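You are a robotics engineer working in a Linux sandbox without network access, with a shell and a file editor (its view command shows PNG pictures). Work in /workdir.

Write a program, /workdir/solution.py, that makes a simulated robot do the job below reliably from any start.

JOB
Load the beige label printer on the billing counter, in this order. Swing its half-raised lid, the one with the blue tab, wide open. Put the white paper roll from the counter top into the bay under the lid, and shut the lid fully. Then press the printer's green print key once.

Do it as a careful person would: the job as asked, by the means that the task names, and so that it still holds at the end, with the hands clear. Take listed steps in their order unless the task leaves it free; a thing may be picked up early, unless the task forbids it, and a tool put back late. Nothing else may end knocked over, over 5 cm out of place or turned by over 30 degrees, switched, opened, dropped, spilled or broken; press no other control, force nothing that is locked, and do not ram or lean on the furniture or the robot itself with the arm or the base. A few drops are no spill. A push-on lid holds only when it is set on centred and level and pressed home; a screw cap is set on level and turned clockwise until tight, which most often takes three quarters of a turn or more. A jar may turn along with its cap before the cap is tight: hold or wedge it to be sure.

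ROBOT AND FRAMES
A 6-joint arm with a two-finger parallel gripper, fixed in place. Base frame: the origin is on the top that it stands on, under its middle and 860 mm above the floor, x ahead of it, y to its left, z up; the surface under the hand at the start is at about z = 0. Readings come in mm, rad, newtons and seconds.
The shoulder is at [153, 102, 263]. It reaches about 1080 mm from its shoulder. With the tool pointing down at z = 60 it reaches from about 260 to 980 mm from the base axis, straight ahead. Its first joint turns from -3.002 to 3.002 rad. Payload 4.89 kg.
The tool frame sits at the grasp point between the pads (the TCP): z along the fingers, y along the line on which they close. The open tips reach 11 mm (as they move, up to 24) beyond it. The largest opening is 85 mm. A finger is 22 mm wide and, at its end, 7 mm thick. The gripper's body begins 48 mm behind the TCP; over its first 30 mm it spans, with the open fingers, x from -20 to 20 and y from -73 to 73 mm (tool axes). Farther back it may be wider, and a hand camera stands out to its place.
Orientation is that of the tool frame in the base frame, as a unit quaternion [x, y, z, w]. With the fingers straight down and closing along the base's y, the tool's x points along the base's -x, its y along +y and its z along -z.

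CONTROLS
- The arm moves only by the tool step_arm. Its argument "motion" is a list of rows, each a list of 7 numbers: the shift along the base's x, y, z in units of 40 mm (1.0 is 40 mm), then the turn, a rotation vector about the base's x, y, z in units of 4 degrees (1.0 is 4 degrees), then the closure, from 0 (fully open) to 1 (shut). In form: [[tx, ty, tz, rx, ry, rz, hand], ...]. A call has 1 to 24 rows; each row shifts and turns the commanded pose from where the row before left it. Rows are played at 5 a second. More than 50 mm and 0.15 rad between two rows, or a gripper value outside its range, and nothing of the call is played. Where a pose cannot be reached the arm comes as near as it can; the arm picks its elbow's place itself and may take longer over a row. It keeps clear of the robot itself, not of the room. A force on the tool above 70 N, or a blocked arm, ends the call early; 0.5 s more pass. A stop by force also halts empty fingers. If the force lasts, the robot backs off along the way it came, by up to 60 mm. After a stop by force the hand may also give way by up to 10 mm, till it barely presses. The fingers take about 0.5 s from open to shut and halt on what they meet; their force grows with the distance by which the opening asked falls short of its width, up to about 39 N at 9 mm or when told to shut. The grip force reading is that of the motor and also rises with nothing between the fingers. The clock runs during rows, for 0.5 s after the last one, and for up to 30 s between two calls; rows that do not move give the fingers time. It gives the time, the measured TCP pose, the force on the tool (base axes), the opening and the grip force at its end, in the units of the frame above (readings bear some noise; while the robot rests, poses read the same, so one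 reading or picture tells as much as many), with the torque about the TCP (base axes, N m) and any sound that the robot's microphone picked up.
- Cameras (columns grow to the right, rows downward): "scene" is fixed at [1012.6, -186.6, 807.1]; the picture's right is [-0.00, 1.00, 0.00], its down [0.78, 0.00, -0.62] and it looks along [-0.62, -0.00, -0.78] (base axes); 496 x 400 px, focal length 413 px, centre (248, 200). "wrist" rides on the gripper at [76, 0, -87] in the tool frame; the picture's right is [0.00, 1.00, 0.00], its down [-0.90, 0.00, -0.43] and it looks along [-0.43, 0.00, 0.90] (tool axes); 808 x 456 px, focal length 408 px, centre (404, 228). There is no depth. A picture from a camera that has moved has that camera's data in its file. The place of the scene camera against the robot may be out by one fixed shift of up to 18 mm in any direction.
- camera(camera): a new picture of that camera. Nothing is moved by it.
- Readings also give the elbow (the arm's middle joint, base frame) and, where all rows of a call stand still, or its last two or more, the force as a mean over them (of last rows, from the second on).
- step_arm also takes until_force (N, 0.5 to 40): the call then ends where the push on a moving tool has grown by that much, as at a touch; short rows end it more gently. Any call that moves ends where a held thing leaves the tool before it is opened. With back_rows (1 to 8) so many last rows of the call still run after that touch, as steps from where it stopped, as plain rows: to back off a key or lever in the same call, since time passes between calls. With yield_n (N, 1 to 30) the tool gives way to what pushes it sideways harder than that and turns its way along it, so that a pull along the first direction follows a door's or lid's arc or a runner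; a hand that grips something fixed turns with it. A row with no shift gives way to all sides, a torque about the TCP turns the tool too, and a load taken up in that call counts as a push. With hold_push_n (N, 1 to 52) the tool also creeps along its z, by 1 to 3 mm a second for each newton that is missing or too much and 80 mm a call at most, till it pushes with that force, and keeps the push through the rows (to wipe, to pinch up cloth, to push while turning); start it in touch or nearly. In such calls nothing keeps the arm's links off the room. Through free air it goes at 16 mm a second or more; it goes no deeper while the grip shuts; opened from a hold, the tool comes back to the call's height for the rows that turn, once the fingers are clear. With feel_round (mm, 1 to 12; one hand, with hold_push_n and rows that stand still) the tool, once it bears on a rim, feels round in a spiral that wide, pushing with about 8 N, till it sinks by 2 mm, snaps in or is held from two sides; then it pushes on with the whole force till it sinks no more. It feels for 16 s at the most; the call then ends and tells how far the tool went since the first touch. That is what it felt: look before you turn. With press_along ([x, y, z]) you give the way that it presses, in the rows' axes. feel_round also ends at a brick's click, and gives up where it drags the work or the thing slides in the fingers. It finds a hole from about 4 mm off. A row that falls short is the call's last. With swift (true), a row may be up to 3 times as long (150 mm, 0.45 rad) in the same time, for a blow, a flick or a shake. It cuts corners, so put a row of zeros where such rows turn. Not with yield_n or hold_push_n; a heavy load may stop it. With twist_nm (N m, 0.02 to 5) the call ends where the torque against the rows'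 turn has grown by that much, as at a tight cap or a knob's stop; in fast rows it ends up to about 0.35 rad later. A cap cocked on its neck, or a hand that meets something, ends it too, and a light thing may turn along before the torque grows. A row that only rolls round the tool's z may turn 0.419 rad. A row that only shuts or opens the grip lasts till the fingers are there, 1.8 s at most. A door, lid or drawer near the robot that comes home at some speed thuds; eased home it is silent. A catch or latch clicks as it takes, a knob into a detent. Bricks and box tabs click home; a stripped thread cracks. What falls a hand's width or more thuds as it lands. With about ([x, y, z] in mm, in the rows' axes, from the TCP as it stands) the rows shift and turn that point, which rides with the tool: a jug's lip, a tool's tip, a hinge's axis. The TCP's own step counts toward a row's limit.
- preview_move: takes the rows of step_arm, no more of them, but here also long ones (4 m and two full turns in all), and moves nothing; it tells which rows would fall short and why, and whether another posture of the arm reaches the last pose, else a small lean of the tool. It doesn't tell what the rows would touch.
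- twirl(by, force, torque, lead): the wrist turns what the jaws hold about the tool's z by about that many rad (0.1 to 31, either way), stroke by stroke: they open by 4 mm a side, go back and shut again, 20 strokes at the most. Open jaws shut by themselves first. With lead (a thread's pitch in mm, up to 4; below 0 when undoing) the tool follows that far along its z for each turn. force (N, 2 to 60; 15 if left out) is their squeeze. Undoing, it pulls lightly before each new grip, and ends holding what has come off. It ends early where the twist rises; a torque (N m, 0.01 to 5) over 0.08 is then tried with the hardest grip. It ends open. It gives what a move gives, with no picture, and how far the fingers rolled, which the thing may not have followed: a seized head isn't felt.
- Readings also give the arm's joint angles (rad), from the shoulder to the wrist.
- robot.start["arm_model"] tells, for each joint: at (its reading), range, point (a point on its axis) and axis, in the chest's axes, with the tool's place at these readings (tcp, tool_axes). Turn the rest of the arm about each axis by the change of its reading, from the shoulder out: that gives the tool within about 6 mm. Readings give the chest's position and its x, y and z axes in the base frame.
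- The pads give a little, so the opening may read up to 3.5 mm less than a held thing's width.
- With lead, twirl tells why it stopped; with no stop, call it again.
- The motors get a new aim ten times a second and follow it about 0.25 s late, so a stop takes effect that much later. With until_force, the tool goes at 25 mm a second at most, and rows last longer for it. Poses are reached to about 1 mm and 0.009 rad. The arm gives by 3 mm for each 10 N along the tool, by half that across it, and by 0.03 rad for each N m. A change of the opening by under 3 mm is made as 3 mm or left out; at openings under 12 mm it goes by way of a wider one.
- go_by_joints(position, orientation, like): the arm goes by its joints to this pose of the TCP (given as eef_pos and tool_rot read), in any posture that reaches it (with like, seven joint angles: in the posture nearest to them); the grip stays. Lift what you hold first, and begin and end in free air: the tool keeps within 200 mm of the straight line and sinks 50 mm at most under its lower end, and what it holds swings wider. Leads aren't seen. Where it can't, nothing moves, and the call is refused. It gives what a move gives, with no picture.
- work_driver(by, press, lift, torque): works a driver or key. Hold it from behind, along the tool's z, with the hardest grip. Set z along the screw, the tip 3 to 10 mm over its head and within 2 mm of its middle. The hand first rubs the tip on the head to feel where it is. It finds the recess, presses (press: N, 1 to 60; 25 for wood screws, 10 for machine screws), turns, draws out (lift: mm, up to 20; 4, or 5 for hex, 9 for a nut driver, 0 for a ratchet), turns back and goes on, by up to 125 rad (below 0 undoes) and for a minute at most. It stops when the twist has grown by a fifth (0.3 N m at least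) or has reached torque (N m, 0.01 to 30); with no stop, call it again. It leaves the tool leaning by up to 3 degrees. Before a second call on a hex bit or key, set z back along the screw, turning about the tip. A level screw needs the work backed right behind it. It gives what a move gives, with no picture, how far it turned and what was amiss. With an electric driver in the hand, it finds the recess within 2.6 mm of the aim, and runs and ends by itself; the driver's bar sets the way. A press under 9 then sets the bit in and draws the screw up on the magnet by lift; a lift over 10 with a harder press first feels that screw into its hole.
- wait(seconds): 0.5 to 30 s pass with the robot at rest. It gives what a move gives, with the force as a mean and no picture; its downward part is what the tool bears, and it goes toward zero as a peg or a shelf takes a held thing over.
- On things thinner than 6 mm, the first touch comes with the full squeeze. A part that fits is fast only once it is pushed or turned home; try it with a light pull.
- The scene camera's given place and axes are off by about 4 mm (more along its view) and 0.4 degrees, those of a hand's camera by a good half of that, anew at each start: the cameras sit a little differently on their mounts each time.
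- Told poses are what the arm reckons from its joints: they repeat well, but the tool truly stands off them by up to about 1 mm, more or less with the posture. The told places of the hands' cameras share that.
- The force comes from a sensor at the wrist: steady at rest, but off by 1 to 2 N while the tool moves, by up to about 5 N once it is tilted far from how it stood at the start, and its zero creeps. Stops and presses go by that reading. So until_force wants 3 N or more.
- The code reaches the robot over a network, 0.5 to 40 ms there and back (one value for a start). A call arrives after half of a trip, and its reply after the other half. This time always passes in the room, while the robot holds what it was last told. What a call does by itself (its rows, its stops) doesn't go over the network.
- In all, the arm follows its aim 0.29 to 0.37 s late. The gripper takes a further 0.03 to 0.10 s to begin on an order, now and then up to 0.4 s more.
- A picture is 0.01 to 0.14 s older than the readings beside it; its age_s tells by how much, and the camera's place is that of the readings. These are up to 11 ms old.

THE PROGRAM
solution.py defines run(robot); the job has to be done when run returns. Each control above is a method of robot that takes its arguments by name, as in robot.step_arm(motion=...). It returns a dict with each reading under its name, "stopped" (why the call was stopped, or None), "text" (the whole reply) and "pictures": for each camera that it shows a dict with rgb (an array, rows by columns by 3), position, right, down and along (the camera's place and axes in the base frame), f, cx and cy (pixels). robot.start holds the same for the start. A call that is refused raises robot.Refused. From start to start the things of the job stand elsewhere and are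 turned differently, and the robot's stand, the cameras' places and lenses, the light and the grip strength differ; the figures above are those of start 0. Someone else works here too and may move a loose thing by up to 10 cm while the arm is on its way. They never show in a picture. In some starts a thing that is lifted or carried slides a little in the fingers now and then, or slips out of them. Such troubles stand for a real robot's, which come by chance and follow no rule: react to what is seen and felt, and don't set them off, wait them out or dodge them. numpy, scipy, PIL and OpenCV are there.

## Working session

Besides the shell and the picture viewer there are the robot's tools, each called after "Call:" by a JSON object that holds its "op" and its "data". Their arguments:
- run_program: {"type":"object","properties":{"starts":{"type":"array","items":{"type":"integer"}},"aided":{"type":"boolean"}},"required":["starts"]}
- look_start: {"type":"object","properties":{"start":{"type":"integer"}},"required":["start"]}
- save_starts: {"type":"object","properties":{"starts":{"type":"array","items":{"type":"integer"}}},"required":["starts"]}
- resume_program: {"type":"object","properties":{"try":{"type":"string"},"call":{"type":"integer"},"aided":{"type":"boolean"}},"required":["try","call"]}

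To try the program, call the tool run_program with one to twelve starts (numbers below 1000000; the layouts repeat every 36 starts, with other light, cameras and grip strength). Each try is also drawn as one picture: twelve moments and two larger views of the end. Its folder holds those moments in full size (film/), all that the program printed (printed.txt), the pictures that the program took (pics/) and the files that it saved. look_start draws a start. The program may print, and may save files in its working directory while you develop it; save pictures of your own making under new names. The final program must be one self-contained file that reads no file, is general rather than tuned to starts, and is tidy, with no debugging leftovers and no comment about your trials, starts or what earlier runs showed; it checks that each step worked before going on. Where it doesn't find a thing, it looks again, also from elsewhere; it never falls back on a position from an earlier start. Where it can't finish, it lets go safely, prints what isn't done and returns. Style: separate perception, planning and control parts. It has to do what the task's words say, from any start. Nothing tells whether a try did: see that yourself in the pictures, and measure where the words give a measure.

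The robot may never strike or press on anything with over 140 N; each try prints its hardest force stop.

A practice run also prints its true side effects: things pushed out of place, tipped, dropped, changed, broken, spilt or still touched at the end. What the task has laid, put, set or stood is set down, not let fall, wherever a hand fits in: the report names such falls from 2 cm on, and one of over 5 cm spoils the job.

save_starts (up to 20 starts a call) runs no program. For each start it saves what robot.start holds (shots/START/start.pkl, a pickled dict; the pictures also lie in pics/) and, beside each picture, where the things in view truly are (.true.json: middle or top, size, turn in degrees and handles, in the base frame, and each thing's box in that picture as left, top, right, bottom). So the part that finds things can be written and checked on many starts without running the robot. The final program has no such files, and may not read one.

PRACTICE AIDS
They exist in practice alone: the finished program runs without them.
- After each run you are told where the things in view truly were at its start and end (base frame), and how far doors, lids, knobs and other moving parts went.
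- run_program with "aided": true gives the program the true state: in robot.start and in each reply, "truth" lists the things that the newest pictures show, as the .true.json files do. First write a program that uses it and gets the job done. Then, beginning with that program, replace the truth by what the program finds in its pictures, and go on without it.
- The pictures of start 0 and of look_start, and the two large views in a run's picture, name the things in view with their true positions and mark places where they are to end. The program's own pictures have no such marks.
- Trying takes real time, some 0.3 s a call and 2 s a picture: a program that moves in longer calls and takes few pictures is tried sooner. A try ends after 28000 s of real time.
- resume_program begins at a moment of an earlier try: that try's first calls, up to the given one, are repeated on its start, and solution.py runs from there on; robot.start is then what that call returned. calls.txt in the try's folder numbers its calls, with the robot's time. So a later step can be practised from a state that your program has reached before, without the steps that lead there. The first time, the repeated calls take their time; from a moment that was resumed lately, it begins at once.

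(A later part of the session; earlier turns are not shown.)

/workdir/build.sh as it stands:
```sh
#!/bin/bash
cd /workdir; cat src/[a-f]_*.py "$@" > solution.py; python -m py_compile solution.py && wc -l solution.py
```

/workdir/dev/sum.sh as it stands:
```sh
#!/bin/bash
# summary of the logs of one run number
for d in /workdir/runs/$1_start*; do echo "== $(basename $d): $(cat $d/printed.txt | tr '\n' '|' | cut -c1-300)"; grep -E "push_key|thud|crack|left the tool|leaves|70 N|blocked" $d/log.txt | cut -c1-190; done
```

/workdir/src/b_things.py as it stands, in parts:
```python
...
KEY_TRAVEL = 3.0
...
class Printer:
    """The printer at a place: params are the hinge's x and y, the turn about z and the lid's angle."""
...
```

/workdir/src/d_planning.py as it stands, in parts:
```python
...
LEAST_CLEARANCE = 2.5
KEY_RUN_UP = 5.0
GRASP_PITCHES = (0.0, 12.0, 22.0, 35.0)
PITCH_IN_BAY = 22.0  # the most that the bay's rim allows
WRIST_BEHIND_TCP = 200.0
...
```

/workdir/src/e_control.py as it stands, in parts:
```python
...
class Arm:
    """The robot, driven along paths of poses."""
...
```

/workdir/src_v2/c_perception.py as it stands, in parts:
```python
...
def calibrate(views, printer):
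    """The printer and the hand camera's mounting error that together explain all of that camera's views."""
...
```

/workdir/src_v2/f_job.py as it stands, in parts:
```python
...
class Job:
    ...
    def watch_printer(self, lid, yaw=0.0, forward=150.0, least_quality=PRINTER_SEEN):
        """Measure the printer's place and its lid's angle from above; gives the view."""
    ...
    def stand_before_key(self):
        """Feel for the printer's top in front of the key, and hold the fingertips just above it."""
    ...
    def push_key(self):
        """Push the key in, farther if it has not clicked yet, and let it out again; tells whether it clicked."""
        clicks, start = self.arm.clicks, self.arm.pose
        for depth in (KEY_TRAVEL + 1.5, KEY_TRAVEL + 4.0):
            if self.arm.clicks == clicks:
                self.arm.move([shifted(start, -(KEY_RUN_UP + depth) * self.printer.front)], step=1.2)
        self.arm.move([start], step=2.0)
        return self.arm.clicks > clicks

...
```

```bash
cd /workdir; grep -E "push_key" runs/029_start12/log.txt | cut -c1-150; python - <<'E'
def sub(f,a,b):
    s=open(f).read(); assert s.count(a)==1,(f,a,s.count(a)); open(f,'w').write(s.replace(a,b))
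sub('src/f_job.py','''        """Push the key in, farther if it has not clicked yet, and let it out again; tells whether it clicked."""''',
'''        """Push the key in, a little farther each time till it clicks, and let it out; tells whether it clicked."""''')
sub('src/f_job.py','for depth in (KEY_TRAVEL + 1.5, KEY_TRAVEL + 4.0):','for depth in KEY_DEPTHS:')
sub('src/d_planning.py','KEY_RUN_UP = 5.0\n','KEY_RUN_UP = 5.0\nKEY_DEPTHS = KEY_TRAVEL + np.array([1.5, 2.7, 3.9, 5.1])  # the fingers give; any bigger step could shove the printer\n')
E
cat > dev/xk2.py <<'E'

def run(robot):
    job=Job(robot); job.printer=Printer([5.4,-589.0,-45,0]); a=job.arm
    views=[]
    for yaw,f in ((90,120),(-90,120),(0,150)):
        views.append(job.watch_printer(0.0,yaw,f,0.4)); job.printer,job.mounting=calibrate(views,job.printer)
    old=Arm.move; n=[0]
    def mv(s,path,step=40.0):
        n[0]+=step==1.2; return old(s,path,step)
    Arm.move=mv
    for err in (0.4,0.6,0.8,1.0,1.2,1.4,1.7,2.0,2.4,2.8,3.2,-0.5,-1.0):
        job.watch_printer(0.0,forward=200.0); P=job.printer
        job.printer=Printer(P.params+np.array([*(err*P.front[:2]),0,0]))
        job.stand_before_key(); c=a.clicks; n[0]=0; job.push_key(); job.printer=P
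        print(err,'steps',n[0],'clicks',a.clicks-c,P.params.round(1))
E
./build.sh dev/xk2.py
```

```text
240.5 move<move<push_key<press_key 9  [502.5, -188.0, 111.5] F [-0.8, 1.3, 0.1] gap 0.0 q7 0.449  click 
242.4 move<move<push_key<press_key 6  [502.3, -179.6, 111.8] F [0.0, 0.6, 0.2] gap 0.0 q7 0.463   
1103 solution.py
```

Call:
{"op": "resume_program", "data": {"try": "031_start51", "call": 53}}

```text
start 51: the program ran to its end; ended at 357 s after 166 calls; force stops 0; side effects: none; picture: runs/033_start51/film.png
truly, at the start (base frame, mm): label printer lid middle [46.0, -548.0, 126.0], turned to 30.0 degrees (shut 0.0, open 100.0); thermal paper roll middle [195.0, -233.0, 29.0], turned -138.0 degrees; label printer roll bay top [50.0, -544.0, 8.0], turned 135.0 degrees; label printer print key middle [140.0, -496.0, 85.0], slid to -0.0 (shut 0.0, open 3.0); label printer plug middle [-104.0, -656.0, 150.0], turned 135.0 degrees; card reader plug middle [87.0, -847.0, 150.0], turned 135.0 degrees; label printer middle [111.0, -483.0, 43.0], turned 135.0 degrees; label printer cord middle [-72.0, -626.0, 35.0]
truly, at the end (base frame, mm): label printer lid middle [52.0, -542.0, 92.0], turned to -0.0 degrees (shut 0.0, open 100.0); thermal paper roll middle [44.0, -545.0, 37.0], turned -138.0 degrees; label printer print key middle [140.0, -496.0, 85.0], slid to -0.0 (shut 0.0, open 3.0); label printer middle [111.0, -483.0, 43.0], turned 135.0 degrees; card reader pay key middle [322.0, -583.0, 38.0], slid to -0.0 (shut 0.0, open 3.0); card reader middle [279.0, -654.0, 48.0], turned 135.0 degrees; label printer cord middle [-72.0, -626.0, 35.0]; label printer plug middle [-104.0, -656.0, 150.0], turned 135.0 degrees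; voucher card middle [446.0, -474.0, 1.0], turned 143.0 degrees; banknote middle [71.0, -184.0, 0.0], its own corners [[143.0, -211.0, 0.0], [44.0, -112.0, 0.0], [-1.0, -157.0, 0.0], [98.0, -256.0, 0.0]], 100% lying open; card reader cord middle [132.0, -807.0, 30.0]; card reader plug middle [87.0, -847.0, 150.0], turned 135.0 degrees; note checker middle [-198.0, -311.0, 65.0], turned 135.0 degrees
truly, parts that move: label printer lid turns from 0 (shut) to 100 (open) degrees: 30 at the start, -0 to 30 on the way, -0 at the end; label printer print key slides from 0 (shut) to 3 (open) mm: -0 at the start, -0 to 3 on the way, -0 at the end; card reader pay key slides from 0 (shut) to 3 (open) mm: -0 at the start, -0 to -0 on the way, -0 at the end
0.4 steps 2 clicks 1 [   5.1 -588.9  -45.     0.8]
0.6 steps 2 clicks 1 [   5.  -589.5  -45.     1. ]
0.8 steps 2 clicks 1 [   4.9 -589.5  -45.     0.9]
1.0 steps 2 clicks 1 [   4.7 -589.5  -45.1    0.8]
1.2 steps 2 clicks 1 [   4.7 -589.1  -45.1    0.9]
1.4 steps 2 clicks 1 [   4.6 -589.3  -45.1    1. ]
1.7 steps 2 clicks 1 [   4.7 -589.7  -45.1    0.9]
2.0 steps 2 clicks 1 [   4.7 -589.6  -45.1    0.8]
2.4 steps 3 clicks 1 [   4.6 -589.2  -45.1    1. ]
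2.8 steps 2 clicks 1 [   4.8 -589.3  -45.1    1. ]
3.2 steps 3 clicks 1 [   4.8 -589.4  -45.1    0.8]
-0.5 steps 1 clicks 1 [   4.9 -589.5  -45.1    0.8]
-1.0 steps 1 clicks 1 [   4.4 -589.7  -45.1    0.8]
```

```bash
cd /workdir; ./build.sh dev/log.py; awk 'length>120{print FILENAME": "FNR": "length}' src/*.py
```

```text
1119 solution.py
```

Call:
{"op": "run_program", "data": {"starts": [4,7,16,17,25,21,1,44,56,38]}}

```text
start 4: the program ran to its end; ended at 126 s after 73 calls; force stops 0; side effects: none; picture: runs/034_start4/film.png
truly, at the start (base frame, mm): label printer lid middle [420.0, -306.0, 126.0], turned to 30.0 degrees (shut 0.0, open 100.0); thermal paper roll middle [405.0, 61.0, 29.0], turned 165.0 degrees; label printer roll bay top [420.0, -300.0, 8.0], turned 180.0 degrees; label printer print key middle [450.0, -202.0, 85.0], slid to -0.0 (shut 0.0, open 3.0); label printer plug middle [390.0, -488.0, 150.0], turned 180.0 degrees; card reader plug middle [660.0, -488.0, 150.0], turned 180.0 degrees; label printer cord middle [392.0, -444.0, 35.0]; label printer middle [420.0, -213.0, 43.0], turned 180.0 degrees; card reader cord middle [664.0, -428.0, 30.0]
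truly, at the end (base frame, mm): label printer lid middle [420.0, -297.0, 92.0], turned to -0.0 degrees (shut 0.0, open 100.0); label printer print key middle [450.0, -202.0, 85.0], slid to -0.0 (shut 0.0, open 3.0); label printer middle [420.0, -213.0, 43.0], turned 180.0 degrees; card reader pay key middle [640.0, -135.0, 38.0], slid to -0.0 (shut 0.0, open 3.0); label printer plug middle [390.0, -488.0, 150.0], turned 180.0 degrees; card reader middle [660.0, -215.0, 48.0], turned 180.0 degrees; label printer cord middle [392.0, -444.0, 35.0]; banknote middle [180.0, -30.0, 0.0], its own corners [[250.0, 2.0, 0.0], [110.0, 2.0, 0.0], [110.0, -62.0, 0.0], [250.0, -62.0, 0.0]], 100% lying open; card reader plug middle [660.0, -488.0, 150.0], turned 180.0 degrees
truly, parts that move: label printer lid turns from 0 (shut) to 100 (open) degrees: 30 at the start, -0 to 100 on the way, -0 at the end; label printer print key slides from 0 (shut) to 3 (open) mm: -0 at the start, -0 to 3 on the way, -0 at the end; card reader pay key slides from 0 (shut) to 3 (open) mm: -0 at the start, -0 to -0 on the way, -0 at the end; lost drawer slides from 0 (shut) to 336 (open) mm: 0 at the start, 0 to 0 on the way, 0 at the end
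The roll slipped out of the fingers; looking for it again.
Done: the roll is in the printer, the lid is shut and a label has been printed.

start 7: the program ran to its end; ended at 122 s after 71 calls; force stops 0; side effects: none; picture: runs/034_start7/film.png
truly, at the start (base frame, mm): label printer lid middle [469.0, -305.0, 126.0], turned to 30.0 degrees (shut 0.0, open 100.0); thermal paper roll middle [596.0, -99.0, 29.0], turned -131.0 degrees; label printer roll bay top [469.0, -300.0, 8.0], turned -180.0 degrees; label printer print key middle [499.0, -201.0, 85.0], slid to -0.0 (shut 0.0, open 3.0); label printer middle [469.0, -212.0, 43.0], turned -180.0 degrees; card reader pay key middle [689.0, -135.0, 38.0], slid to -0.0 (shut 0.0, open 3.0); card reader middle [709.0, -215.0, 48.0], turned -180.0 degrees; voucher card middle [699.0, 30.0, 1.0], turned -172.0 degrees; label printer plug middle [439.0, -487.0, 150.0], turned -180.0 degrees
truly, at the end (base frame, mm): label printer lid middle [469.0, -297.0, 92.0], turned to -0.0 degrees (shut 0.0, open 100.0); label printer print key middle [499.0, -202.0, 85.0], slid to -0.0 (shut 0.0, open 3.0); label printer middle [469.0, -213.0, 43.0], turned 180.0 degrees; card reader pay key middle [689.0, -135.0, 38.0], slid to -0.0 (shut 0.0, open 3.0); label printer plug middle [439.0, -487.0, 150.0], turned -180.0 degrees; card reader middle [709.0, -215.0, 48.0], turned -180.0 degrees; banknote middle [229.0, -30.0, 0.0], its own corners [[299.0, 2.0, 0.0], [159.0, 2.0, 0.0], [159.0, -62.0, 0.0], [299.0, -62.0, 0.0]], 100% lying open; label printer cord middle [441.0, -444.0, 35.0]; voucher card middle [699.0, 30.0, 1.0], turned -172.0 degrees
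truly, parts that move: label printer lid turns from 0 (shut) to 100 (open) degrees: 30 at the start, -0 to 100 on the way, -0 at the end; label printer print key slides from 0 (shut) to 3 (open) mm: -0 at the start, -0 to 3 on the way, -0 at the end; card reader pay key slides from 0 (shut) to 3 (open) mm: -0 at the start, -0 to -0 on the way, -0 at the end
Done: the roll is in the printer, the lid is shut and a label has been printed.

start 16: the program ran to its end; ended at 110 s after 62 calls; force stops 0; side effects: none; picture: runs/034_start16/film.png
truly, at the start (base frame, mm): label printer lid middle [470.0, -356.0, 126.0], turned to 30.0 degrees (shut 0.0, open 100.0); thermal paper roll middle [385.0, 17.0, 29.0], turned 154.0 degrees; label printer roll bay top [470.0, -350.0, 8.0], turned 180.0 degrees; label printer print key middle [500.0, -252.0, 85.0], slid to -0.0 (shut 0.0, open 3.0); note checker plug middle [130.0, -538.0, 150.0], turned 180.0 degrees; label printer plug middle [440.0, -538.0, 150.0], turned 180.0 degrees; note checker middle [130.0, -360.0, 65.0], turned 180.0 degrees; note checker cord middle [132.0, -502.0, 37.0]; label printer cord middle [442.0, -494.0, 35.0]
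truly, at the end (base frame, mm): label printer lid middle [470.0, -347.0, 92.0], turned to -0.0 degrees (shut 0.0, open 100.0); label printer print key middle [500.0, -252.0, 85.0], slid to -0.0 (shut 0.0, open 3.0); label printer middle [470.0, -263.0, 43.0], turned 180.0 degrees; card reader pay key middle [690.0, -185.0, 38.0], slid to -0.0 (shut 0.0, open 3.0); label printer plug middle [440.0, -538.0, 150.0], turned 180.0 degrees; card reader middle [710.0, -265.0, 48.0], turned 180.0 degrees; label printer cord middle [442.0, -494.0, 35.0]; banknote middle [230.0, -80.0, 0.0], its own corners [[300.0, -48.0, 0.0], [160.0, -48.0, 0.0], [160.0, -112.0, 0.0], [300.0, -112.0, 0.0]], 100% lying open
truly, parts that move: label printer lid turns from 0 (shut) to 100 (open) degrees: 30 at the start, -0 to 100 on the way, -0 at the end; label printer print key slides from 0 (shut) to 3 (open) mm: -0 at the start, -0 to 3 on the way, -0 at the end; card reader pay key slides from 0 (shut) to 3 (open) mm: -0 at the start, -0 to -0 on the way, -0 at the end; lost drawer slides from 0 (shut) to 336 (open) mm: 0 at the start, 0 to 0 on the way, 0 at the end
Done: the roll is in the printer, the lid is shut and a label has been printed.

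start 17: the program ran to its end; ended at 110 s after 62 calls; force stops 0; side effects: none; picture: runs/034_start17/film.png
truly, at the start (base frame, mm): label printer lid middle [470.0, -306.0, 126.0], turned to 30.0 degrees (shut 0.0, open 100.0); thermal paper roll middle [530.0, 38.0, 29.0], turned 27.0 degrees; label printer roll bay top [470.0, -300.0, 8.0], turned 180.0 degrees; label printer print key middle [500.0, -202.0, 85.0], slid to -0.0 (shut 0.0, open 3.0); label printer plug middle [440.0, -488.0, 150.0], turned 180.0 degrees; label printer middle [470.0, -213.0, 43.0], turned 180.0 degrees; label printer cord middle [442.0, -444.0, 35.0]; card reader pay key middle [690.0, -135.0, 38.0], slid to -0.0 (shut 0.0, open 3.0); card reader middle [710.0, -215.0, 48.0], turned 180.0 degrees
truly, at the end (base frame, mm): label printer lid middle [470.0, -296.0, 92.0], turned to -0.0 degrees (shut 0.0, open 100.0); label printer print key middle [500.0, -202.0, 85.0], slid to -0.0 (shut 0.0, open 3.0); label printer middle [470.0, -213.0, 43.0], turned 180.0 degrees; card reader pay key middle [690.0, -135.0, 38.0], slid to -0.0 (shut 0.0, open 3.0); label printer plug middle [440.0, -488.0, 150.0], turned 180.0 degrees; card reader middle [710.0, -215.0, 48.0], turned 180.0 degrees; banknote middle [230.0, -30.0, 0.0], its own corners [[300.0, 2.0, 0.0], [160.0, 2.0, 0.0], [160.0, -62.0, 0.0], [300.0, -62.0, 0.0]], 100% lying open; label printer cord middle [442.0, -444.0, 35.0]
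truly, parts that move: label printer lid turns from 0 (shut) to 100 (open) degrees: 30 at the start, -0 to 100 on the way, -0 at the end; label printer print key slides from 0 (shut) to 3 (open) mm: -0 at the start, -0 to 2 on the way, -0 at the end; card reader pay key slides from 0 (shut) to 3 (open) mm: -0 at the start, -0 to -0 on the way, -0 at the end
Done: the roll is in the printer, the lid is shut and a label has been printed.

start 25: the program ran to its end; ended at 153 s after 85 calls; force stops 0; side effects: none; picture: runs/034_start25/film.png
truly, at the start (base frame, mm): label printer lid middle [469.0, -305.0, 126.0], turned to 30.0 degrees (shut 0.0, open 100.0); thermal paper roll middle [417.0, 41.0, 29.0], turned -157.0 degrees; label printer print key middle [499.0, -201.0, 85.0], slid to -0.0 (shut 0.0, open 3.0); label printer middle [469.0, -212.0, 43.0], turned -180.0 degrees; label printer plug middle [439.0, -487.0, 150.0], turned -180.0 degrees; card reader pay key middle [689.0, -135.0, 38.0], slid to -0.0 (shut 0.0, open 3.0); card reader plug middle [709.0, -487.0, 150.0], turned -180.0 degrees; card reader middle [709.0, -215.0, 48.0], turned -180.0 degrees; label printer cord middle [441.0, -444.0, 35.0]
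truly, at the end (base frame, mm): label printer lid middle [469.0, -296.0, 92.0], turned to -0.0 degrees (shut 0.0, open 100.0); label printer print key middle [499.0, -201.0, 85.0], slid to -0.0 (shut 0.0, open 3.0); label printer middle [469.0, -212.0, 43.0], turned -180.0 degrees; card reader pay key middle [689.0, -135.0, 38.0], slid to -0.0 (shut 0.0, open 3.0); label printer plug middle [439.0, -487.0, 150.0], turned -180.0 degrees; card reader middle [709.0, -215.0, 48.0], turned -180.0 degrees; banknote middle [229.0, -30.0, 0.0], its own corners [[299.0, 2.0, 0.0], [159.0, 2.0, 0.0], [159.0, -62.0, 0.0], [299.0, -62.0, 0.0]], 100% lying open; label printer cord middle [441.0, -444.0, 35.0]; voucher card middle [699.0, 30.0, 1.0], turned -172.0 degrees
truly, parts that move: label printer lid turns from 0 (shut) to 100 (open) degrees: 30 at the start, -0 to 100 on the way, -0 at the end; label printer print key slides from 0 (shut) to 3 (open) mm: -0 at the start, -0 to 2 on the way, -0 at the end; card reader pay key slides from 0 (shut) to 3 (open) mm: -0 at the start, -0 to -0 on the way, -0 at the end
The roll slipped out of the fingers; looking for it again.
The roll slipped out of the fingers; looking for it again.
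Done: the roll is in the printer, the lid is shut and a label has been printed.

start 21: the program ran to its end; ended at 113 s after 65 calls; force stops 0; side effects: none; picture: runs/034_start21/film.png
truly, at the start (base frame, mm): label printer lid middle [548.0, 46.0, 126.0], turned to 30.0 degrees (shut 0.0, open 100.0); thermal paper roll middle [233.0, 216.0, 29.0], turned 95.0 degrees; label printer roll bay top [544.0, 50.0, 8.0], turned -135.0 degrees; label printer print key middle [496.0, 141.0, 85.0], slid to -0.0 (shut 0.0, open 3.0); label printer plug middle [656.0, -104.0, 150.0], turned -135.0 degrees; note checker plug middle [437.0, -323.0, 150.0], turned -135.0 degrees; label printer cord middle [626.0, -72.0, 35.0]; label printer middle [483.0, 112.0, 43.0], turned -135.0 degrees
truly, at the end (base frame, mm): label printer lid middle [542.0, 52.0, 92.0], turned to -0.0 degrees (shut 0.0, open 100.0); label printer print key middle [496.0, 140.0, 85.0], slid to -0.0 (shut 0.0, open 3.0); label printer middle [483.0, 111.0, 43.0], turned -135.0 degrees; card reader pay key middle [583.0, 322.0, 38.0], slid to -0.0 (shut 0.0, open 3.0); label printer plug middle [656.0, -104.0, 150.0], turned -135.0 degrees; card reader middle [654.0, 280.0, 48.0], turned -135.0 degrees; banknote middle [184.0, 71.0, 0.0], its own corners [[211.0, 143.0, 0.0], [112.0, 44.0, 0.0], [157.0, -1.0, 0.0], [256.0, 98.0, 0.0]], 100% lying open; label printer cord middle [626.0, -72.0, 35.0]
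truly, parts that move: label printer lid turns from 0 (shut) to 100 (open) degrees: 30 at the start, -0 to 100 on the way, -0 at the end; label printer print key slides from 0 (shut) to 3 (open) mm: -0 at the start, -0 to 3 on the way, -0 at the end; card reader pay key slides from 0 (shut) to 3 (open) mm: -0 at the start, -0 to -0 on the way, -0 at the end
Done: the roll is in the printer, the lid is shut and a label has been printed.

start 1: the program ran to its end; ended at 113 s after 66 calls; force stops 0; side effects: none; picture: runs/034_start1/film.png
truly, at the start (base frame, mm): label printer lid middle [420.0, -356.0, 126.0], turned to 30.0 degrees (shut 0.0, open 100.0); thermal paper roll middle [740.0, 49.0, 29.0], turned 14.0 degrees; label printer roll bay top [420.0, -350.0, 8.0], turned 180.0 degrees; note checker plug middle [80.0, -538.0, 150.0], turned -180.0 degrees; label printer plug middle [390.0, -538.0, 150.0], turned -180.0 degrees; note checker middle [80.0, -360.0, 65.0], turned -180.0 degrees; note checker cord middle [82.0, -502.0, 37.0]; label printer cord middle [392.0, -494.0, 35.0]
truly, at the end (base frame, mm): label printer lid middle [420.0, -346.0, 92.0], turned to -0.0 degrees (shut 0.0, open 100.0); label printer print key middle [450.0, -252.0, 85.0], slid to -0.0 (shut 0.0, open 3.0); label printer middle [420.0, -263.0, 43.0], turned 180.0 degrees; card reader pay key middle [640.0, -185.0, 38.0], slid to -0.0 (shut 0.0, open 3.0); label printer plug middle [390.0, -538.0, 150.0], turned -180.0 degrees; card reader middle [660.0, -265.0, 48.0], turned 180.0 degrees; banknote middle [180.0, -80.0, 0.0], its own corners [[250.0, -48.0, 0.0], [110.0, -48.0, 0.0], [110.0, -112.0, 0.0], [250.0, -112.0, 0.0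]], 100% lying open; label printer cord middle [392.0, -494.0, 35.0]; voucher card middle [650.0, -20.0, 1.0], turned -172.0 degrees
truly, parts that move: label printer lid turns from 0 (shut) to 100 (open) degrees: 30 at the start, -0 to 100 on the way, -0 at the end; card reader pay key slides from 0 (shut) to 3 (open) mm: -0 at the start, -0 to -0 on the way, -0 at the end; label printer print key slides from 0 (shut) to 3 (open) mm: -0 at the start, -0 to 2.5 on the way, -0 at the end; pens drawer slides from 0 (shut) to 336 (open) mm: 0 at the start, 0 to 0 on the way, 0 at the end; bags drawer slides from 0 (shut) to 336 (open) mm: 0 at the start, 0 to 0 on the way, 0 at the end
Done: the roll is in the printer, the lid is shut and a label has been printed.

start 44: the program ran to its end; ended at 123 s after 72 calls; force stops 0; side effects: none; picture: runs/034_start44/film.png
truly, at the start (base frame, mm): label printer lid middle [420.0, -356.0, 126.0], turned to 30.0 degrees (shut 0.0, open 100.0); thermal paper roll middle [733.0, -45.0, 29.0], turned 164.0 degrees; label printer roll bay top [420.0, -350.0, 8.0], turned 180.0 degrees; label printer print key middle [450.0, -252.0, 85.0], slid to -0.0 (shut 0.0, open 3.0); note checker plug middle [80.0, -538.0, 150.0], turned -180.0 degrees; label printer plug middle [390.0, -538.0, 150.0], turned -180.0 degrees; note checker middle [80.0, -360.0, 65.0], turned -180.0 degrees; note checker cord middle [82.0, -502.0, 37.0]; label printer cord middle [392.0, -494.0, 35.0]
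truly, at the end (base frame, mm): label printer lid middle [420.0, -347.0, 92.0], turned to -0.0 degrees (shut 0.0, open 100.0); label printer print key middle [450.0, -252.0, 85.0], slid to -0.0 (shut 0.0, open 3.0); label printer middle [420.0, -263.0, 43.0], turned 180.0 degrees; card reader pay key middle [640.0, -185.0, 38.0], slid to -0.0 (shut 0.0, open 3.0); label printer plug middle [390.0, -538.0, 150.0], turned -180.0 degrees; card reader middle [660.0, -265.0, 48.0], turned 180.0 degrees; label printer cord middle [392.0, -494.0, 35.0]; banknote middle [180.0, -80.0, 0.0], its own corners [[250.0, -48.0, 0.0], [110.0, -48.0, 0.0], [110.0, -112.0, 0.0], [250.0, -112.0, 0.0]], 100% lying open; voucher card middle [650.0, -20.0, 1.0], turned -172.0 degrees; card reader plug middle [660.0, -538.0, 150.0], turned -180.0 degrees
truly, parts that move: label printer lid turns from 0 (shut) to 100 (open) degrees: 30 at the start, -0 to 100 on the way, -0 at the end; label printer print key slides from 0 (shut) to 3 (open) mm: -0 at the start, -0 to 3 on the way, -0 at the end; card reader pay key slides from 0 (shut) to 3 (open) mm: -0 at the start, -0 to -0 on the way, -0 at the end
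Done: the roll is in the printer, the lid is shut and a label has been printed.

start 56: the program ran to its end; ended at 109 s after 62 calls; force stops 0; side effects: none; picture: runs/034_start56/film.png
truly, at the start (base frame, mm): label printer lid middle [470.0, -356.0, 126.0], turned to 30.0 degrees (shut 0.0, open 100.0); thermal paper roll middle [764.0, 79.0, 29.0], turned -145.0 degrees; label printer roll bay top [470.0, -350.0, 8.0], turned 180.0 degrees; label printer print key middle [500.0, -252.0, 85.0], slid to -0.0 (shut 0.0, open 3.0); label printer middle [470.0, -263.0, 43.0], turned 180.0 degrees; label printer plug middle [440.0, -538.0, 150.0], turned 180.0 degrees; label printer cord middle [442.0, -494.0, 35.0]; card reader pay key middle [690.0, -185.0, 38.0], slid to -0.0 (shut 0.0, open 3.0); card reader plug middle [710.0, -538.0, 150.0], turned 180.0 degrees; card reader middle [710.0, -265.0, 48.0], turned 180.0 degrees
truly, at the end (base frame, mm): label printer lid middle [470.0, -346.0, 92.0], turned to -0.0 degrees (shut 0.0, open 100.0); label printer print key middle [500.0, -252.0, 85.0], slid to -0.0 (shut 0.0, open 3.0); label printer middle [470.0, -263.0, 43.0], turned 180.0 degrees; card reader pay key middle [690.0, -185.0, 38.0], slid to -0.0 (shut 0.0, open 3.0); label printer plug middle [440.0, -538.0, 150.0], turned 180.0 degrees; card reader middle [710.0, -265.0, 48.0], turned 180.0 degrees; banknote middle [230.0, -80.0, 0.0], its own corners [[300.0, -48.0, 0.0], [160.0, -48.0, 0.0], [160.0, -112.0, 0.0], [300.0, -112.0, 0.0]], 100% lying open; label printer cord middle [442.0, -494.0, 35.0]; voucher card middle [700.0, -20.0, 1.0], turned -172.0 degrees
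truly, parts that move: label printer lid turns from 0 (shut) to 100 (open) degrees: 30 at the start, -0 to 100 on the way, -0 at the end; label printer print key slides from 0 (shut) to 3 (open) mm: -0 at the start, -0 to 2.4 on the way, -0 at the end; card reader pay key slides from 0 (shut) to 3 (open) mm: -0 at the start, -0 to -0 on the way, -0 at the end; pens drawer slides from 0 (shut) to 336 (open) mm: 0 at the start, 0 to 0 on the way, 0 at the end; bags drawer slides from 0 (shut) to 336 (open) mm: 0 at the start, 0 to 0 on the way, 0 at the end
Done: the roll is in the printer, the lid is shut and a label has been printed.

start 38: the program ran to its end; ended at 114 s after 62 calls; force stops 0; side effects: none; picture: runs/034_start38/film.png
truly, at the start (base frame, mm): label printer lid middle [420.0, -356.0, 126.0], turned to 30.0 degrees (shut 0.0, open 100.0); thermal paper roll middle [708.0, 87.0, 29.0], turned -11.0 degrees; label printer roll bay top [420.0, -350.0, 8.0], turned 180.0 degrees; label printer print key middle [450.0, -252.0, 85.0], slid to -0.0 (shut 0.0, open 3.0); card reader pay key middle [640.0, -185.0, 38.0], slid to -0.0 (shut 0.0, open 3.0)
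truly, at the end (base frame, mm): label printer lid middle [420.0, -347.0, 92.0], turned to -0.0 degrees (shut 0.0, open 100.0); label printer print key middle [450.0, -252.0, 85.0], slid to -0.0 (shut 0.0, open 3.0); label printer middle [420.0, -263.0, 43.0], turned 180.0 degrees; card reader pay key middle [640.0, -185.0, 38.0], slid to -0.0 (shut 0.0, open 3.0); label printer plug middle [390.0, -538.0, 150.0], turned 180.0 degrees; card reader middle [660.0, -265.0, 48.0], turned 180.0 degrees; banknote middle [180.0, -80.0, 0.0], its own corners [[250.0, -48.0, 0.0], [110.0, -48.0, 0.0], [110.0, -112.0, 0.0], [250.0, -112.0, 0.0]], 100% lying open; label printer cord middle [392.0, -494.0, 35.0]; voucher card middle [650.0, -20.0, 1.0], turned -172.0 degrees
truly, parts that move: label printer lid turns from 0 (shut) to 100 (open) degrees: 30 at the start, -0 to 100 on the way, -0 at the end; label printer print key slides from 0 (shut) to 3 (open) mm: -0 at the start, -0 to 2.7 on the way, -0 at the end; card reader pay key slides from 0 (shut) to 3 (open) mm: -0 at the start, -0 to -0 on the way, -0 at the end; pens drawer slides from 0 (shut) to 336 (open) mm: 0 at the start, 0 to 0 on the way, 0 at the end; bags drawer slides from 0 (shut) to 336 (open) mm: 0 at the start, 0 to 0 on the way, 0 at the end
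Done: the roll is in the printer, the lid is shut and a label has been printed.
```

```bash
cd /workdir; dev/sum.sh 034 | cut -c1-150 | grep -v "gap 0.0 q7 [0-9.]*   $"; for s in 7 44; do echo "-- $s"; grep -v preview runs/034_start$s/log.txt | awk '/open_lid/{f=1} f' | awk '/shut_lid/{exit} {print}' | cut -c1-190 | tail -n +8; done
```

```text
== 034_start1: Done: the roll is in the printer, the lid is shut and a label has been printed.|
106.5 move<push_key<press_key 9  [452.0, -238.1, 111.1] F [1.4, 1.1, -0.2] gap 0.0 q7 0.288  click 
== 034_start16: Done: the roll is in the printer, the lid is shut and a label has been printed.|
88.9 feel<push_lid<shut_lid 18 {'until_force': 6.0} [469.5, -316.6, 114.7] F [0.0, 0.0, 0.8] gap 60.5 q7 0.651 stopped in row 14: the force on the too
103.7 move<push_key<press_key 9  [502.2, -239.0, 111.6] F [1.2, 3.2, 0.5] gap 0.0 q7 0.361  click 
== 034_start17: Done: the roll is in the printer, the lid is shut and a label has been printed.|
103.0 move<push_key<press_key 9  [502.8, -188.1, 111.5] F [-0.5, 1.9, 1.4] gap 0.0 q7 0.445  click 
== 034_start21: Done: the roll is in the printer, the lid is shut and a label has been printed.|
105.9 move<push_key<press_key 4  [488.2, 150.1, 111.2] F [-1.9, 2.7, 0.3] gap 0.0 q7 0.375  click 
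== 034_start25: The roll slipped out of the fingers; looking for it again.|The roll slipped out of the fingers; looking for it again.|Done: the roll i
57.4 move<bring_roll<load_roll 7  [417.6, 40.7, 162.2] F [0.3, -0.1, -0.1] gap 0.0 q7 2.1 stopped in row 7: the held thing left the tool; the commande
76.1 move<bring_roll<load_roll 7  [409.7, 44.9, 162.3] F [0.4, 0.1, -0.4] gap 0.0 q7 2.101 stopped in row 7: the held thing left the tool; the command
146.1 move<push_key<press_key 9  [501.8, -187.9, 111.3] F [-1.4, 1.8, 0.1] gap 0.0 q7 0.449  click 
== 034_start38: Done: the roll is in the printer, the lid is shut and a label has been printed.|
91.2 feel<push_lid<shut_lid 17 {'until_force': 6.0} [419.0, -317.4, 114.6] F [0.0, -1.0, 2.0] gap 60.0 q7 0.56 stopped in row 12: the force on the too
107.5 move<push_key<press_key 3  [450.8, -238.4, 111.0] F [-1.8, 2.1, 0.5] gap 0.0 q7 0.288  click 
== 034_start4: The roll slipped out of the fingers; looking for it again.|Done: the roll is in the printer, the lid is shut and a label has been print
53.3 move<bring_roll<load_roll 7  [406.1, 60.4, 119.3] F [-0.8, -0.3, -1.2] gap 0.0 q7 2.142 stopped in row 4: the held thing left the tool; the comma
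119.2 move<push_key<press_key 9  [452.4, -189.2, 111.5] F [0.8, 2.6, -0.4] gap 0.0 q7 0.37  click 
== 034_start44: Done: the roll is in the printer, the lid is shut and a label has been printed.|
116.1 move<push_key<press_key 9  [453.4, -239.2, 111.6] F [0.6, 3.0, -0.7] gap 0.0 q7 0.291  click 
== 034_start56: Done: the roll is in the printer, the lid is shut and a label has been printed.|
103.0 move<push_key<press_key 9  [499.6, -238.1, 110.9] F [-1.1, 2.2, 0.9] gap 0.0 q7 0.367  click 
== 034_start7: Done: the roll is in the printer, the lid is shut and a label has been printed.|
115.3 move<push_key<press_key 9  [500.8, -189.5, 111.1] F [0.0, 3.3, 0.9] gap 0.0 q7 0.445  click 
-- 7
39.3 set_gap<look_from<watch_printer<open_lid 1  [469.3, -214.3, 330.3] F [0.8, 0.1, -0.1] gap 85.2 q7 0.799   
   picture 5 wrist
    track_printer (('', [468.2, -364.4, -0.3, 101.2]), 0.9)
   picture 6 scene
    find_rolls [((True, [604.2, -108.5, 28.5, 0.0, 0.0, 0.0]), 1.05), ((False, [335.7, -49.8, 71.5, 90.6, 1.7, 0.1]), 0.82), ((False, [235.7, -43.5, 28.5, 94.3, -0.0, -0.0]), 0.66)]
43.5 move<travel<look_from<look_down_on_roll 10  [604.2, -108.2, 218.2] F [0.1, 1.2, 1.2] gap 85.2 q7 1.136   
   picture 7 wrist
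    find_rolls [((True, [596.4, -99.8, 28.6, 0.0, 0.0, -0.0]), 1.07)]
    grasps (240, [(-45, 0.0, 85.0, 51.0), (45, 0.0, 85.0, 51.0), (-60, 0.0, 85.0, 51.0)])
48.6 move<take_roll<bring_roll<load_roll 17  [596.1, -100.5, 96.0] F [0.6, 1.3, 1.2] gap 85.2 q7 1.925   
   picture 8 wrist
    roll_in_place False
52.7 move<travel<look_from<look_down_on_roll 17  [596.0, -99.4, 219.1] F [0.2, 1.1, 0.7] gap 85.2 q7 1.148   
   picture 9 wrist
    find_rolls [((True, [666.9, -52.5, 28.6, 0.0, 0.0, 0.0]), 1.07)]
55.6 move<travel<look_from<look_down_on_roll 8  [666.5, -52.7, 218.5] F [0.1, 1.4, 0.7] gap 85.2 q7 1.271   
   picture 10 wrist
    find_rolls [((True, [666.6, -52.5, 28.6, 0.0, 0.0, 0.0]), 1.07)]
    grasps (240, [(45, 0.0, 85.0, 51.0), (-30, 0.0, 85.0, 51.0), (30, 0.0, 85.0, 51.0)])
60.6 move<take_roll<bring_roll<load_roll 17  [666.8, -52.7, 95.9] F [0.3, 1.0, 0.6] gap 85.2 q7 0.48   
   picture 11 wrist
    roll_in_place True
63.0 feel<take_roll<bring_roll<load_roll 5 {'until_force': 5.0} [666.9, -52.5, 51.3] F [-0.1, -0.1, 1.3] gap 85.2 q7 0.48   
64.7 set_gap<take_roll<bring_roll<load_roll 1  [666.9, -52.4, 51.6] F [-0.5, 0.6, 0.8] gap 55.3 q7 0.48   
66.7 move<bring_roll<load_roll 7  [666.5, -52.5, 163.4] F [0.0, 1.0, -1.2] gap 55.3 q7 0.48   
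70.7 move<bring_roll<load_roll 17  [467.8, -301.7, 162.2] F [-0.2, 1.3, -0.4] gap 55.3 q7 -0.106   
75.8 feel<set_down<bring_roll<load_roll 11 {'until_force': 4.0} [468.9, -300.4, 59.4] F [0.3, -0.1, 1.8] gap 55.3 q7 -0.112 stopped in row 11: the force on the tool changed by as much   
76.8 set_gap<set_down<bring_roll<load_roll 1  [469.0, -300.4, 59.3] F [-0.4, 0.3, 1.7] gap 63.6 q7 -0.108   
80.9 move<travel<look_from<watch_printer 17  [469.1, -214.0, 330.4] F [-0.4, 0.1, 0.3] gap 63.6 q7 0.805   
81.9 set_gap<look_from<watch_printer<load_roll 1  [469.1, -214.1, 330.4] F [-0.3, 0.0, 0.2] gap 85.2 q7 0.805   
   picture 12 wrist
    track_printer (('', [468.2, -364.2, -0.4, 101.0]), 0.91)
    bay_is_loaded True
-- 44
39.2 set_gap<look_from<watch_printer<open_lid 1  [421.6, -264.0, 329.8] F [0.1, 0.9, 0.3] gap 85.2 q7 0.632   
   picture 5 wrist
    track_printer (('', [420.8, -414.5, -0.3, 101.2]), 0.83)
   picture 6 scene
    find_rolls [((True, [726.0, -60.4, 28.5, 0.0, 0.0, -0.0]), 1.07), ((False, [239.4, -106.4, 28.3, 92.6, 4.2, 0.3]), 0.77), ((False, [-499.8, -202.0, 28.5, 177.4, 0.0, 0.0]), 0.63), ((Fals
44.6 move<travel<look_from<look_down_on_roll 16  [726.4, -60.6, 217.6] F [-0.2, 0.0, 1.1] gap 85.2 q7 1.286   
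   picture 7 wrist
    find_rolls [((True, [734.4, -44.7, 28.6, 0.0, 0.0, 0.0]), 1.05)]
    grasps (240, [(-45, 0.0, 85.0, 51.0), (45, 0.0, 85.0, 51.0), (-60, 0.0, 85.0, 51.0)])
49.7 move<take_roll<bring_roll<load_roll 17  [734.7, -44.4, 96.2] F [-0.2, 0.5, 1.0] gap 85.2 q7 2.091   
   picture 8 wrist
    roll_in_place False
53.9 move<travel<look_from<look_down_on_roll 17  [734.5, -44.6, 219.0] F [-0.1, 0.6, 0.9] gap 85.2 q7 1.314   
   picture 9 wrist
    find_rolls [((True, [719.1, -101.3, 28.6, 0.0, 0.0, -0.0]), 1.07)]
56.0 move<travel<look_from<look_down_on_roll 3  [719.4, -100.7, 218.4] F [-0.2, 0.5, 1.5] gap 85.2 q7 1.225   
   picture 10 wrist
    find_rolls [((True, [719.0, -101.7, 28.6, 0.0, 0.0, -0.0]), 1.06), ((False, [688.1, -154.7, 105.5, 179.0, -0.7, 1.7]), 0.67)]
    grasps (240, [(-45, 0.0, 85.0, 51.0), (-60, 0.0, 85.0, 51.0), (-30, 0.0, 85.0, 51.0)])
61.1 move<take_roll<bring_roll<load_roll 17  [719.0, -101.4, 96.0] F [0.6, 0.3, 1.5] gap 85.2 q7 2.002   
   picture 11 wrist
    roll_in_place True
63.6 feel<take_roll<bring_roll<load_roll 5 {'until_force': 5.0} [719.0, -102.2, 51.3] F [0.3, 0.3, 0.7] gap 85.2 q7 2.002   
65.3 set_gap<take_roll<bring_roll<load_roll 1  [719.0, -102.2, 51.7] F [-0.5, 0.9, 4.1] gap 54.7 q7 2.0   
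67.4 move<bring_roll<load_roll 7  [718.9, -102.2, 163.1] F [0.2, 0.6, 0.0] gap 54.7 q7 2.009   
71.4 move<bring_roll<load_roll 17  [421.4, -349.7, 162.8] F [-0.2, 1.1, 0.3] gap 54.7 q7 1.323   
76.5 feel<set_down<bring_roll<load_roll 11 {'until_force': 4.0} [421.7, -350.9, 59.7] F [0.0, 0.1, 1.5] gap 54.7 q7 1.328 stopped in row 11: the force on the tool changed by as much   
77.5 set_gap<set_down<bring_roll<load_roll 1  [421.6, -351.0, 59.6] F [-0.3, 0.8, 1.0] gap 63.2 q7 1.325   
81.6 move<travel<look_from<watch_printer 17  [421.3, -264.8, 330.6] F [0.3, 0.6, 0.5] gap 63.2 q7 0.639   
82.7 set_gap<look_from<watch_printer<load_roll 1  [421.4, -264.8, 330.6] F [0.4, 0.6, 0.3] gap 85.2 q7 0.639   
   picture 12 wrist
    track_printer (('', [420.7, -414.7, -0.3, 101.2]), 0.81)
    bay_is_loaded True
```

```bash
cd /workdir; for d in runs/031_* runs/034_*; do echo -n "$(basename $d) "; grep -E "feel<push_lid<shut_lid" $d/log.txt | tail -2 | sed -E 's/feel<push_lid<shut_lid//; s/\{.*\}//; s/: the force on the tool changed by as much//; s/gap.*q7 [-0-9.]*//' | tr '\n' '|'; echo; done
```

```text
031_start36 87.8  12  [469.6, -317.1, 122.8] F [-0.2, 0.7, 0.3]    |91.2  18  [469.5, -316.8, 114.4] F [-0.1, 0.5, 1.2]  stopped in row 14   |
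031_start40 88.4  12  [419.8, -266.0, 122.0] F [0.1, -0.1, 0.5]    |91.5  17  [420.2, -266.1, 115.0] F [0.0, -0.5, 1.9]  stopped in row 13   |
031_start51 86.2  12  [103.8, -552.4, 127.7] F [0.7, -0.3, 0.5]    |89.4  17  [103.8, -552.8, 119.8] F [1.1, -0.5, 0.8]  stopped in row 13   |
031_start52 87.4  12  [468.7, -316.7, 123.4] F [-0.1, -0.2, 0.3]    |90.8  18  [468.7, -316.5, 114.4] F [0.2, 0.1, 1.0]  stopped in row 14   |
031_start55 85.5  12  [468.4, -267.3, 122.2] F [0.4, -0.7, 0.5]    |88.0  17  [468.8, -267.5, 114.7] F [0.3, -0.2, 0.5]  stopped in row 10   |
031_start57 86.5  12  [520.9, 73.2, 122.8] F [-0.2, -0.4, 0.8]    |89.8  18  [521.1, 73.1, 114.4] F [0.0, -0.3, 1.6]  stopped in row 14   |
031_start58 86.8  12  [469.6, -317.1, 122.5] F [0.5, -0.5, 1.0]    |90.0  17  [469.5, -316.9, 114.9] F [-0.8, -1.2, 1.4]  stopped in row 13   |
031_start60 88.5  12  [469.4, -315.9, 122.3] F [0.2, 0.2, -0.4]    |91.7  17  [469.7, -315.8, 114.9] F [0.6, -0.1, 1.4]  stopped in row 13   |
034_start1 88.9  12  [419.8, -317.0, 122.5] F [-0.6, -0.4, -0.1]    |91.8  17  [420.1, -317.3, 115.0] F [-0.1, -0.8, 0.7]  stopped in row 12   |
034_start16 85.6  12  [469.8, -317.0, 122.8] F [0.3, -0.1, 0.4]    |88.9  18  [469.5, -316.6, 114.7] F [0.0, 0.0, 0.8]  stopped in row 14  thud |
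034_start17 84.7  12  [470.6, -266.7, 122.0] F [0.2, 0.1, 0.7]    |87.8  17  [470.7, -266.7, 114.7] F [-1.1, 0.9, 0.9]  stopped in row 13   |
034_start21 86.2  12  [520.7, 73.1, 122.2] F [0.0, -0.3, 0.4]    |89.4  17  [520.5, 73.6, 114.6] F [-0.3, -0.4, 1.1]  stopped in row 13   |
034_start25 127.8  12  [468.6, -267.1, 122.1] F [-0.3, -0.3, 0.1]    |130.9  17  [468.3, -267.2, 114.8] F [-0.1, -0.2, 1.3]  stopped in row 12   |
034_start38 88.2  12  [420.1, -316.7, 122.1] F [0.3, 0.3, 0.3]    |91.2  17  [419.0, -317.4, 114.6] F [0.0, -1.0, 2.0]  stopped in row 12  thud |
034_start4 101.7  12  [419.6, -268.5, 121.7] F [-0.4, -0.6, -0.5]    |104.4  17  [420.4, -268.1, 115.0] F [-0.4, 0.0, -0.4]  stopped in row 11   |
034_start44 98.1  12  [420.3, -317.2, 122.2] F [-0.6, 0.7, 0.9]    |101.1  17  [421.7, -317.7, 115.4] F [-1.4, 1.1, 1.8]  stopped in row 12   |
034_start56 85.3  12  [467.8, -316.0, 122.1] F [0.0, 0.1, 0.3]    |88.0  17  [467.7, -316.1, 114.4] F [-0.1, 0.3, 0.9]  stopped in row 11   |
034_start7 97.2  12  [467.6, -266.9, 122.5] F [0.4, 0.3, 1.2]    |100.3  17  [468.9, -266.7, 114.8] F [-0.7, 0.5, 2.0]  stopped in row 13   |
```

```bash
cd /workdir; ./build.sh; rm -rf src_v3; cp -r src src_v3; awk 'length>120' solution.py; grep -n -iE "open\(|pickle|truth|debug|start [0-9]|trial|todo" solution.py; grep -n "print(" solution.py; diff <(cat src_v2/[a-f]_*.py) solution.py; tail -5 solution.py
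```

```text
1088 solution.py
1018:            print("The roll is down in the bay, with no room for the fingers around it; it stays as it is.")
1032:        print("The roll slipped out of the fingers; looking for it again.")
1084:            print(f"Stopped, as {reason}. Not done: {', '.join(name for name, _ in steps[number:])}.")
1088:    print("Done: the roll is in the printer, the lid is shut and a label has been printed.")
565a566
> KEY_DEPTHS = KEY_TRAVEL + np.array([1.5, 2.7, 3.9, 5.1])  # the fingers give; any bigger step could shove the printer
1056c1057
<         """Push the key in, farther if it has not clicked yet, and let it out again; tells whether it clicked."""
---
>         """Push the key in, a little farther each time till it clicks, and let it out; tells whether it clicked."""
1058c1059
<         for depth in (KEY_TRAVEL + 1.5, KEY_TRAVEL + 4.0):
---
>         for depth in KEY_DEPTHS:
            print(f"Stopped, as {reason}. Not done: {', '.join(name for name, _ in steps[number:])}.")
            job.let_go()
            job.arm.move([raised_to(job.arm.pose, TRAVEL_HEIGHT)])
            return
    print("Done: the roll is in the printer, the lid is shut and a label has been printed.")
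```

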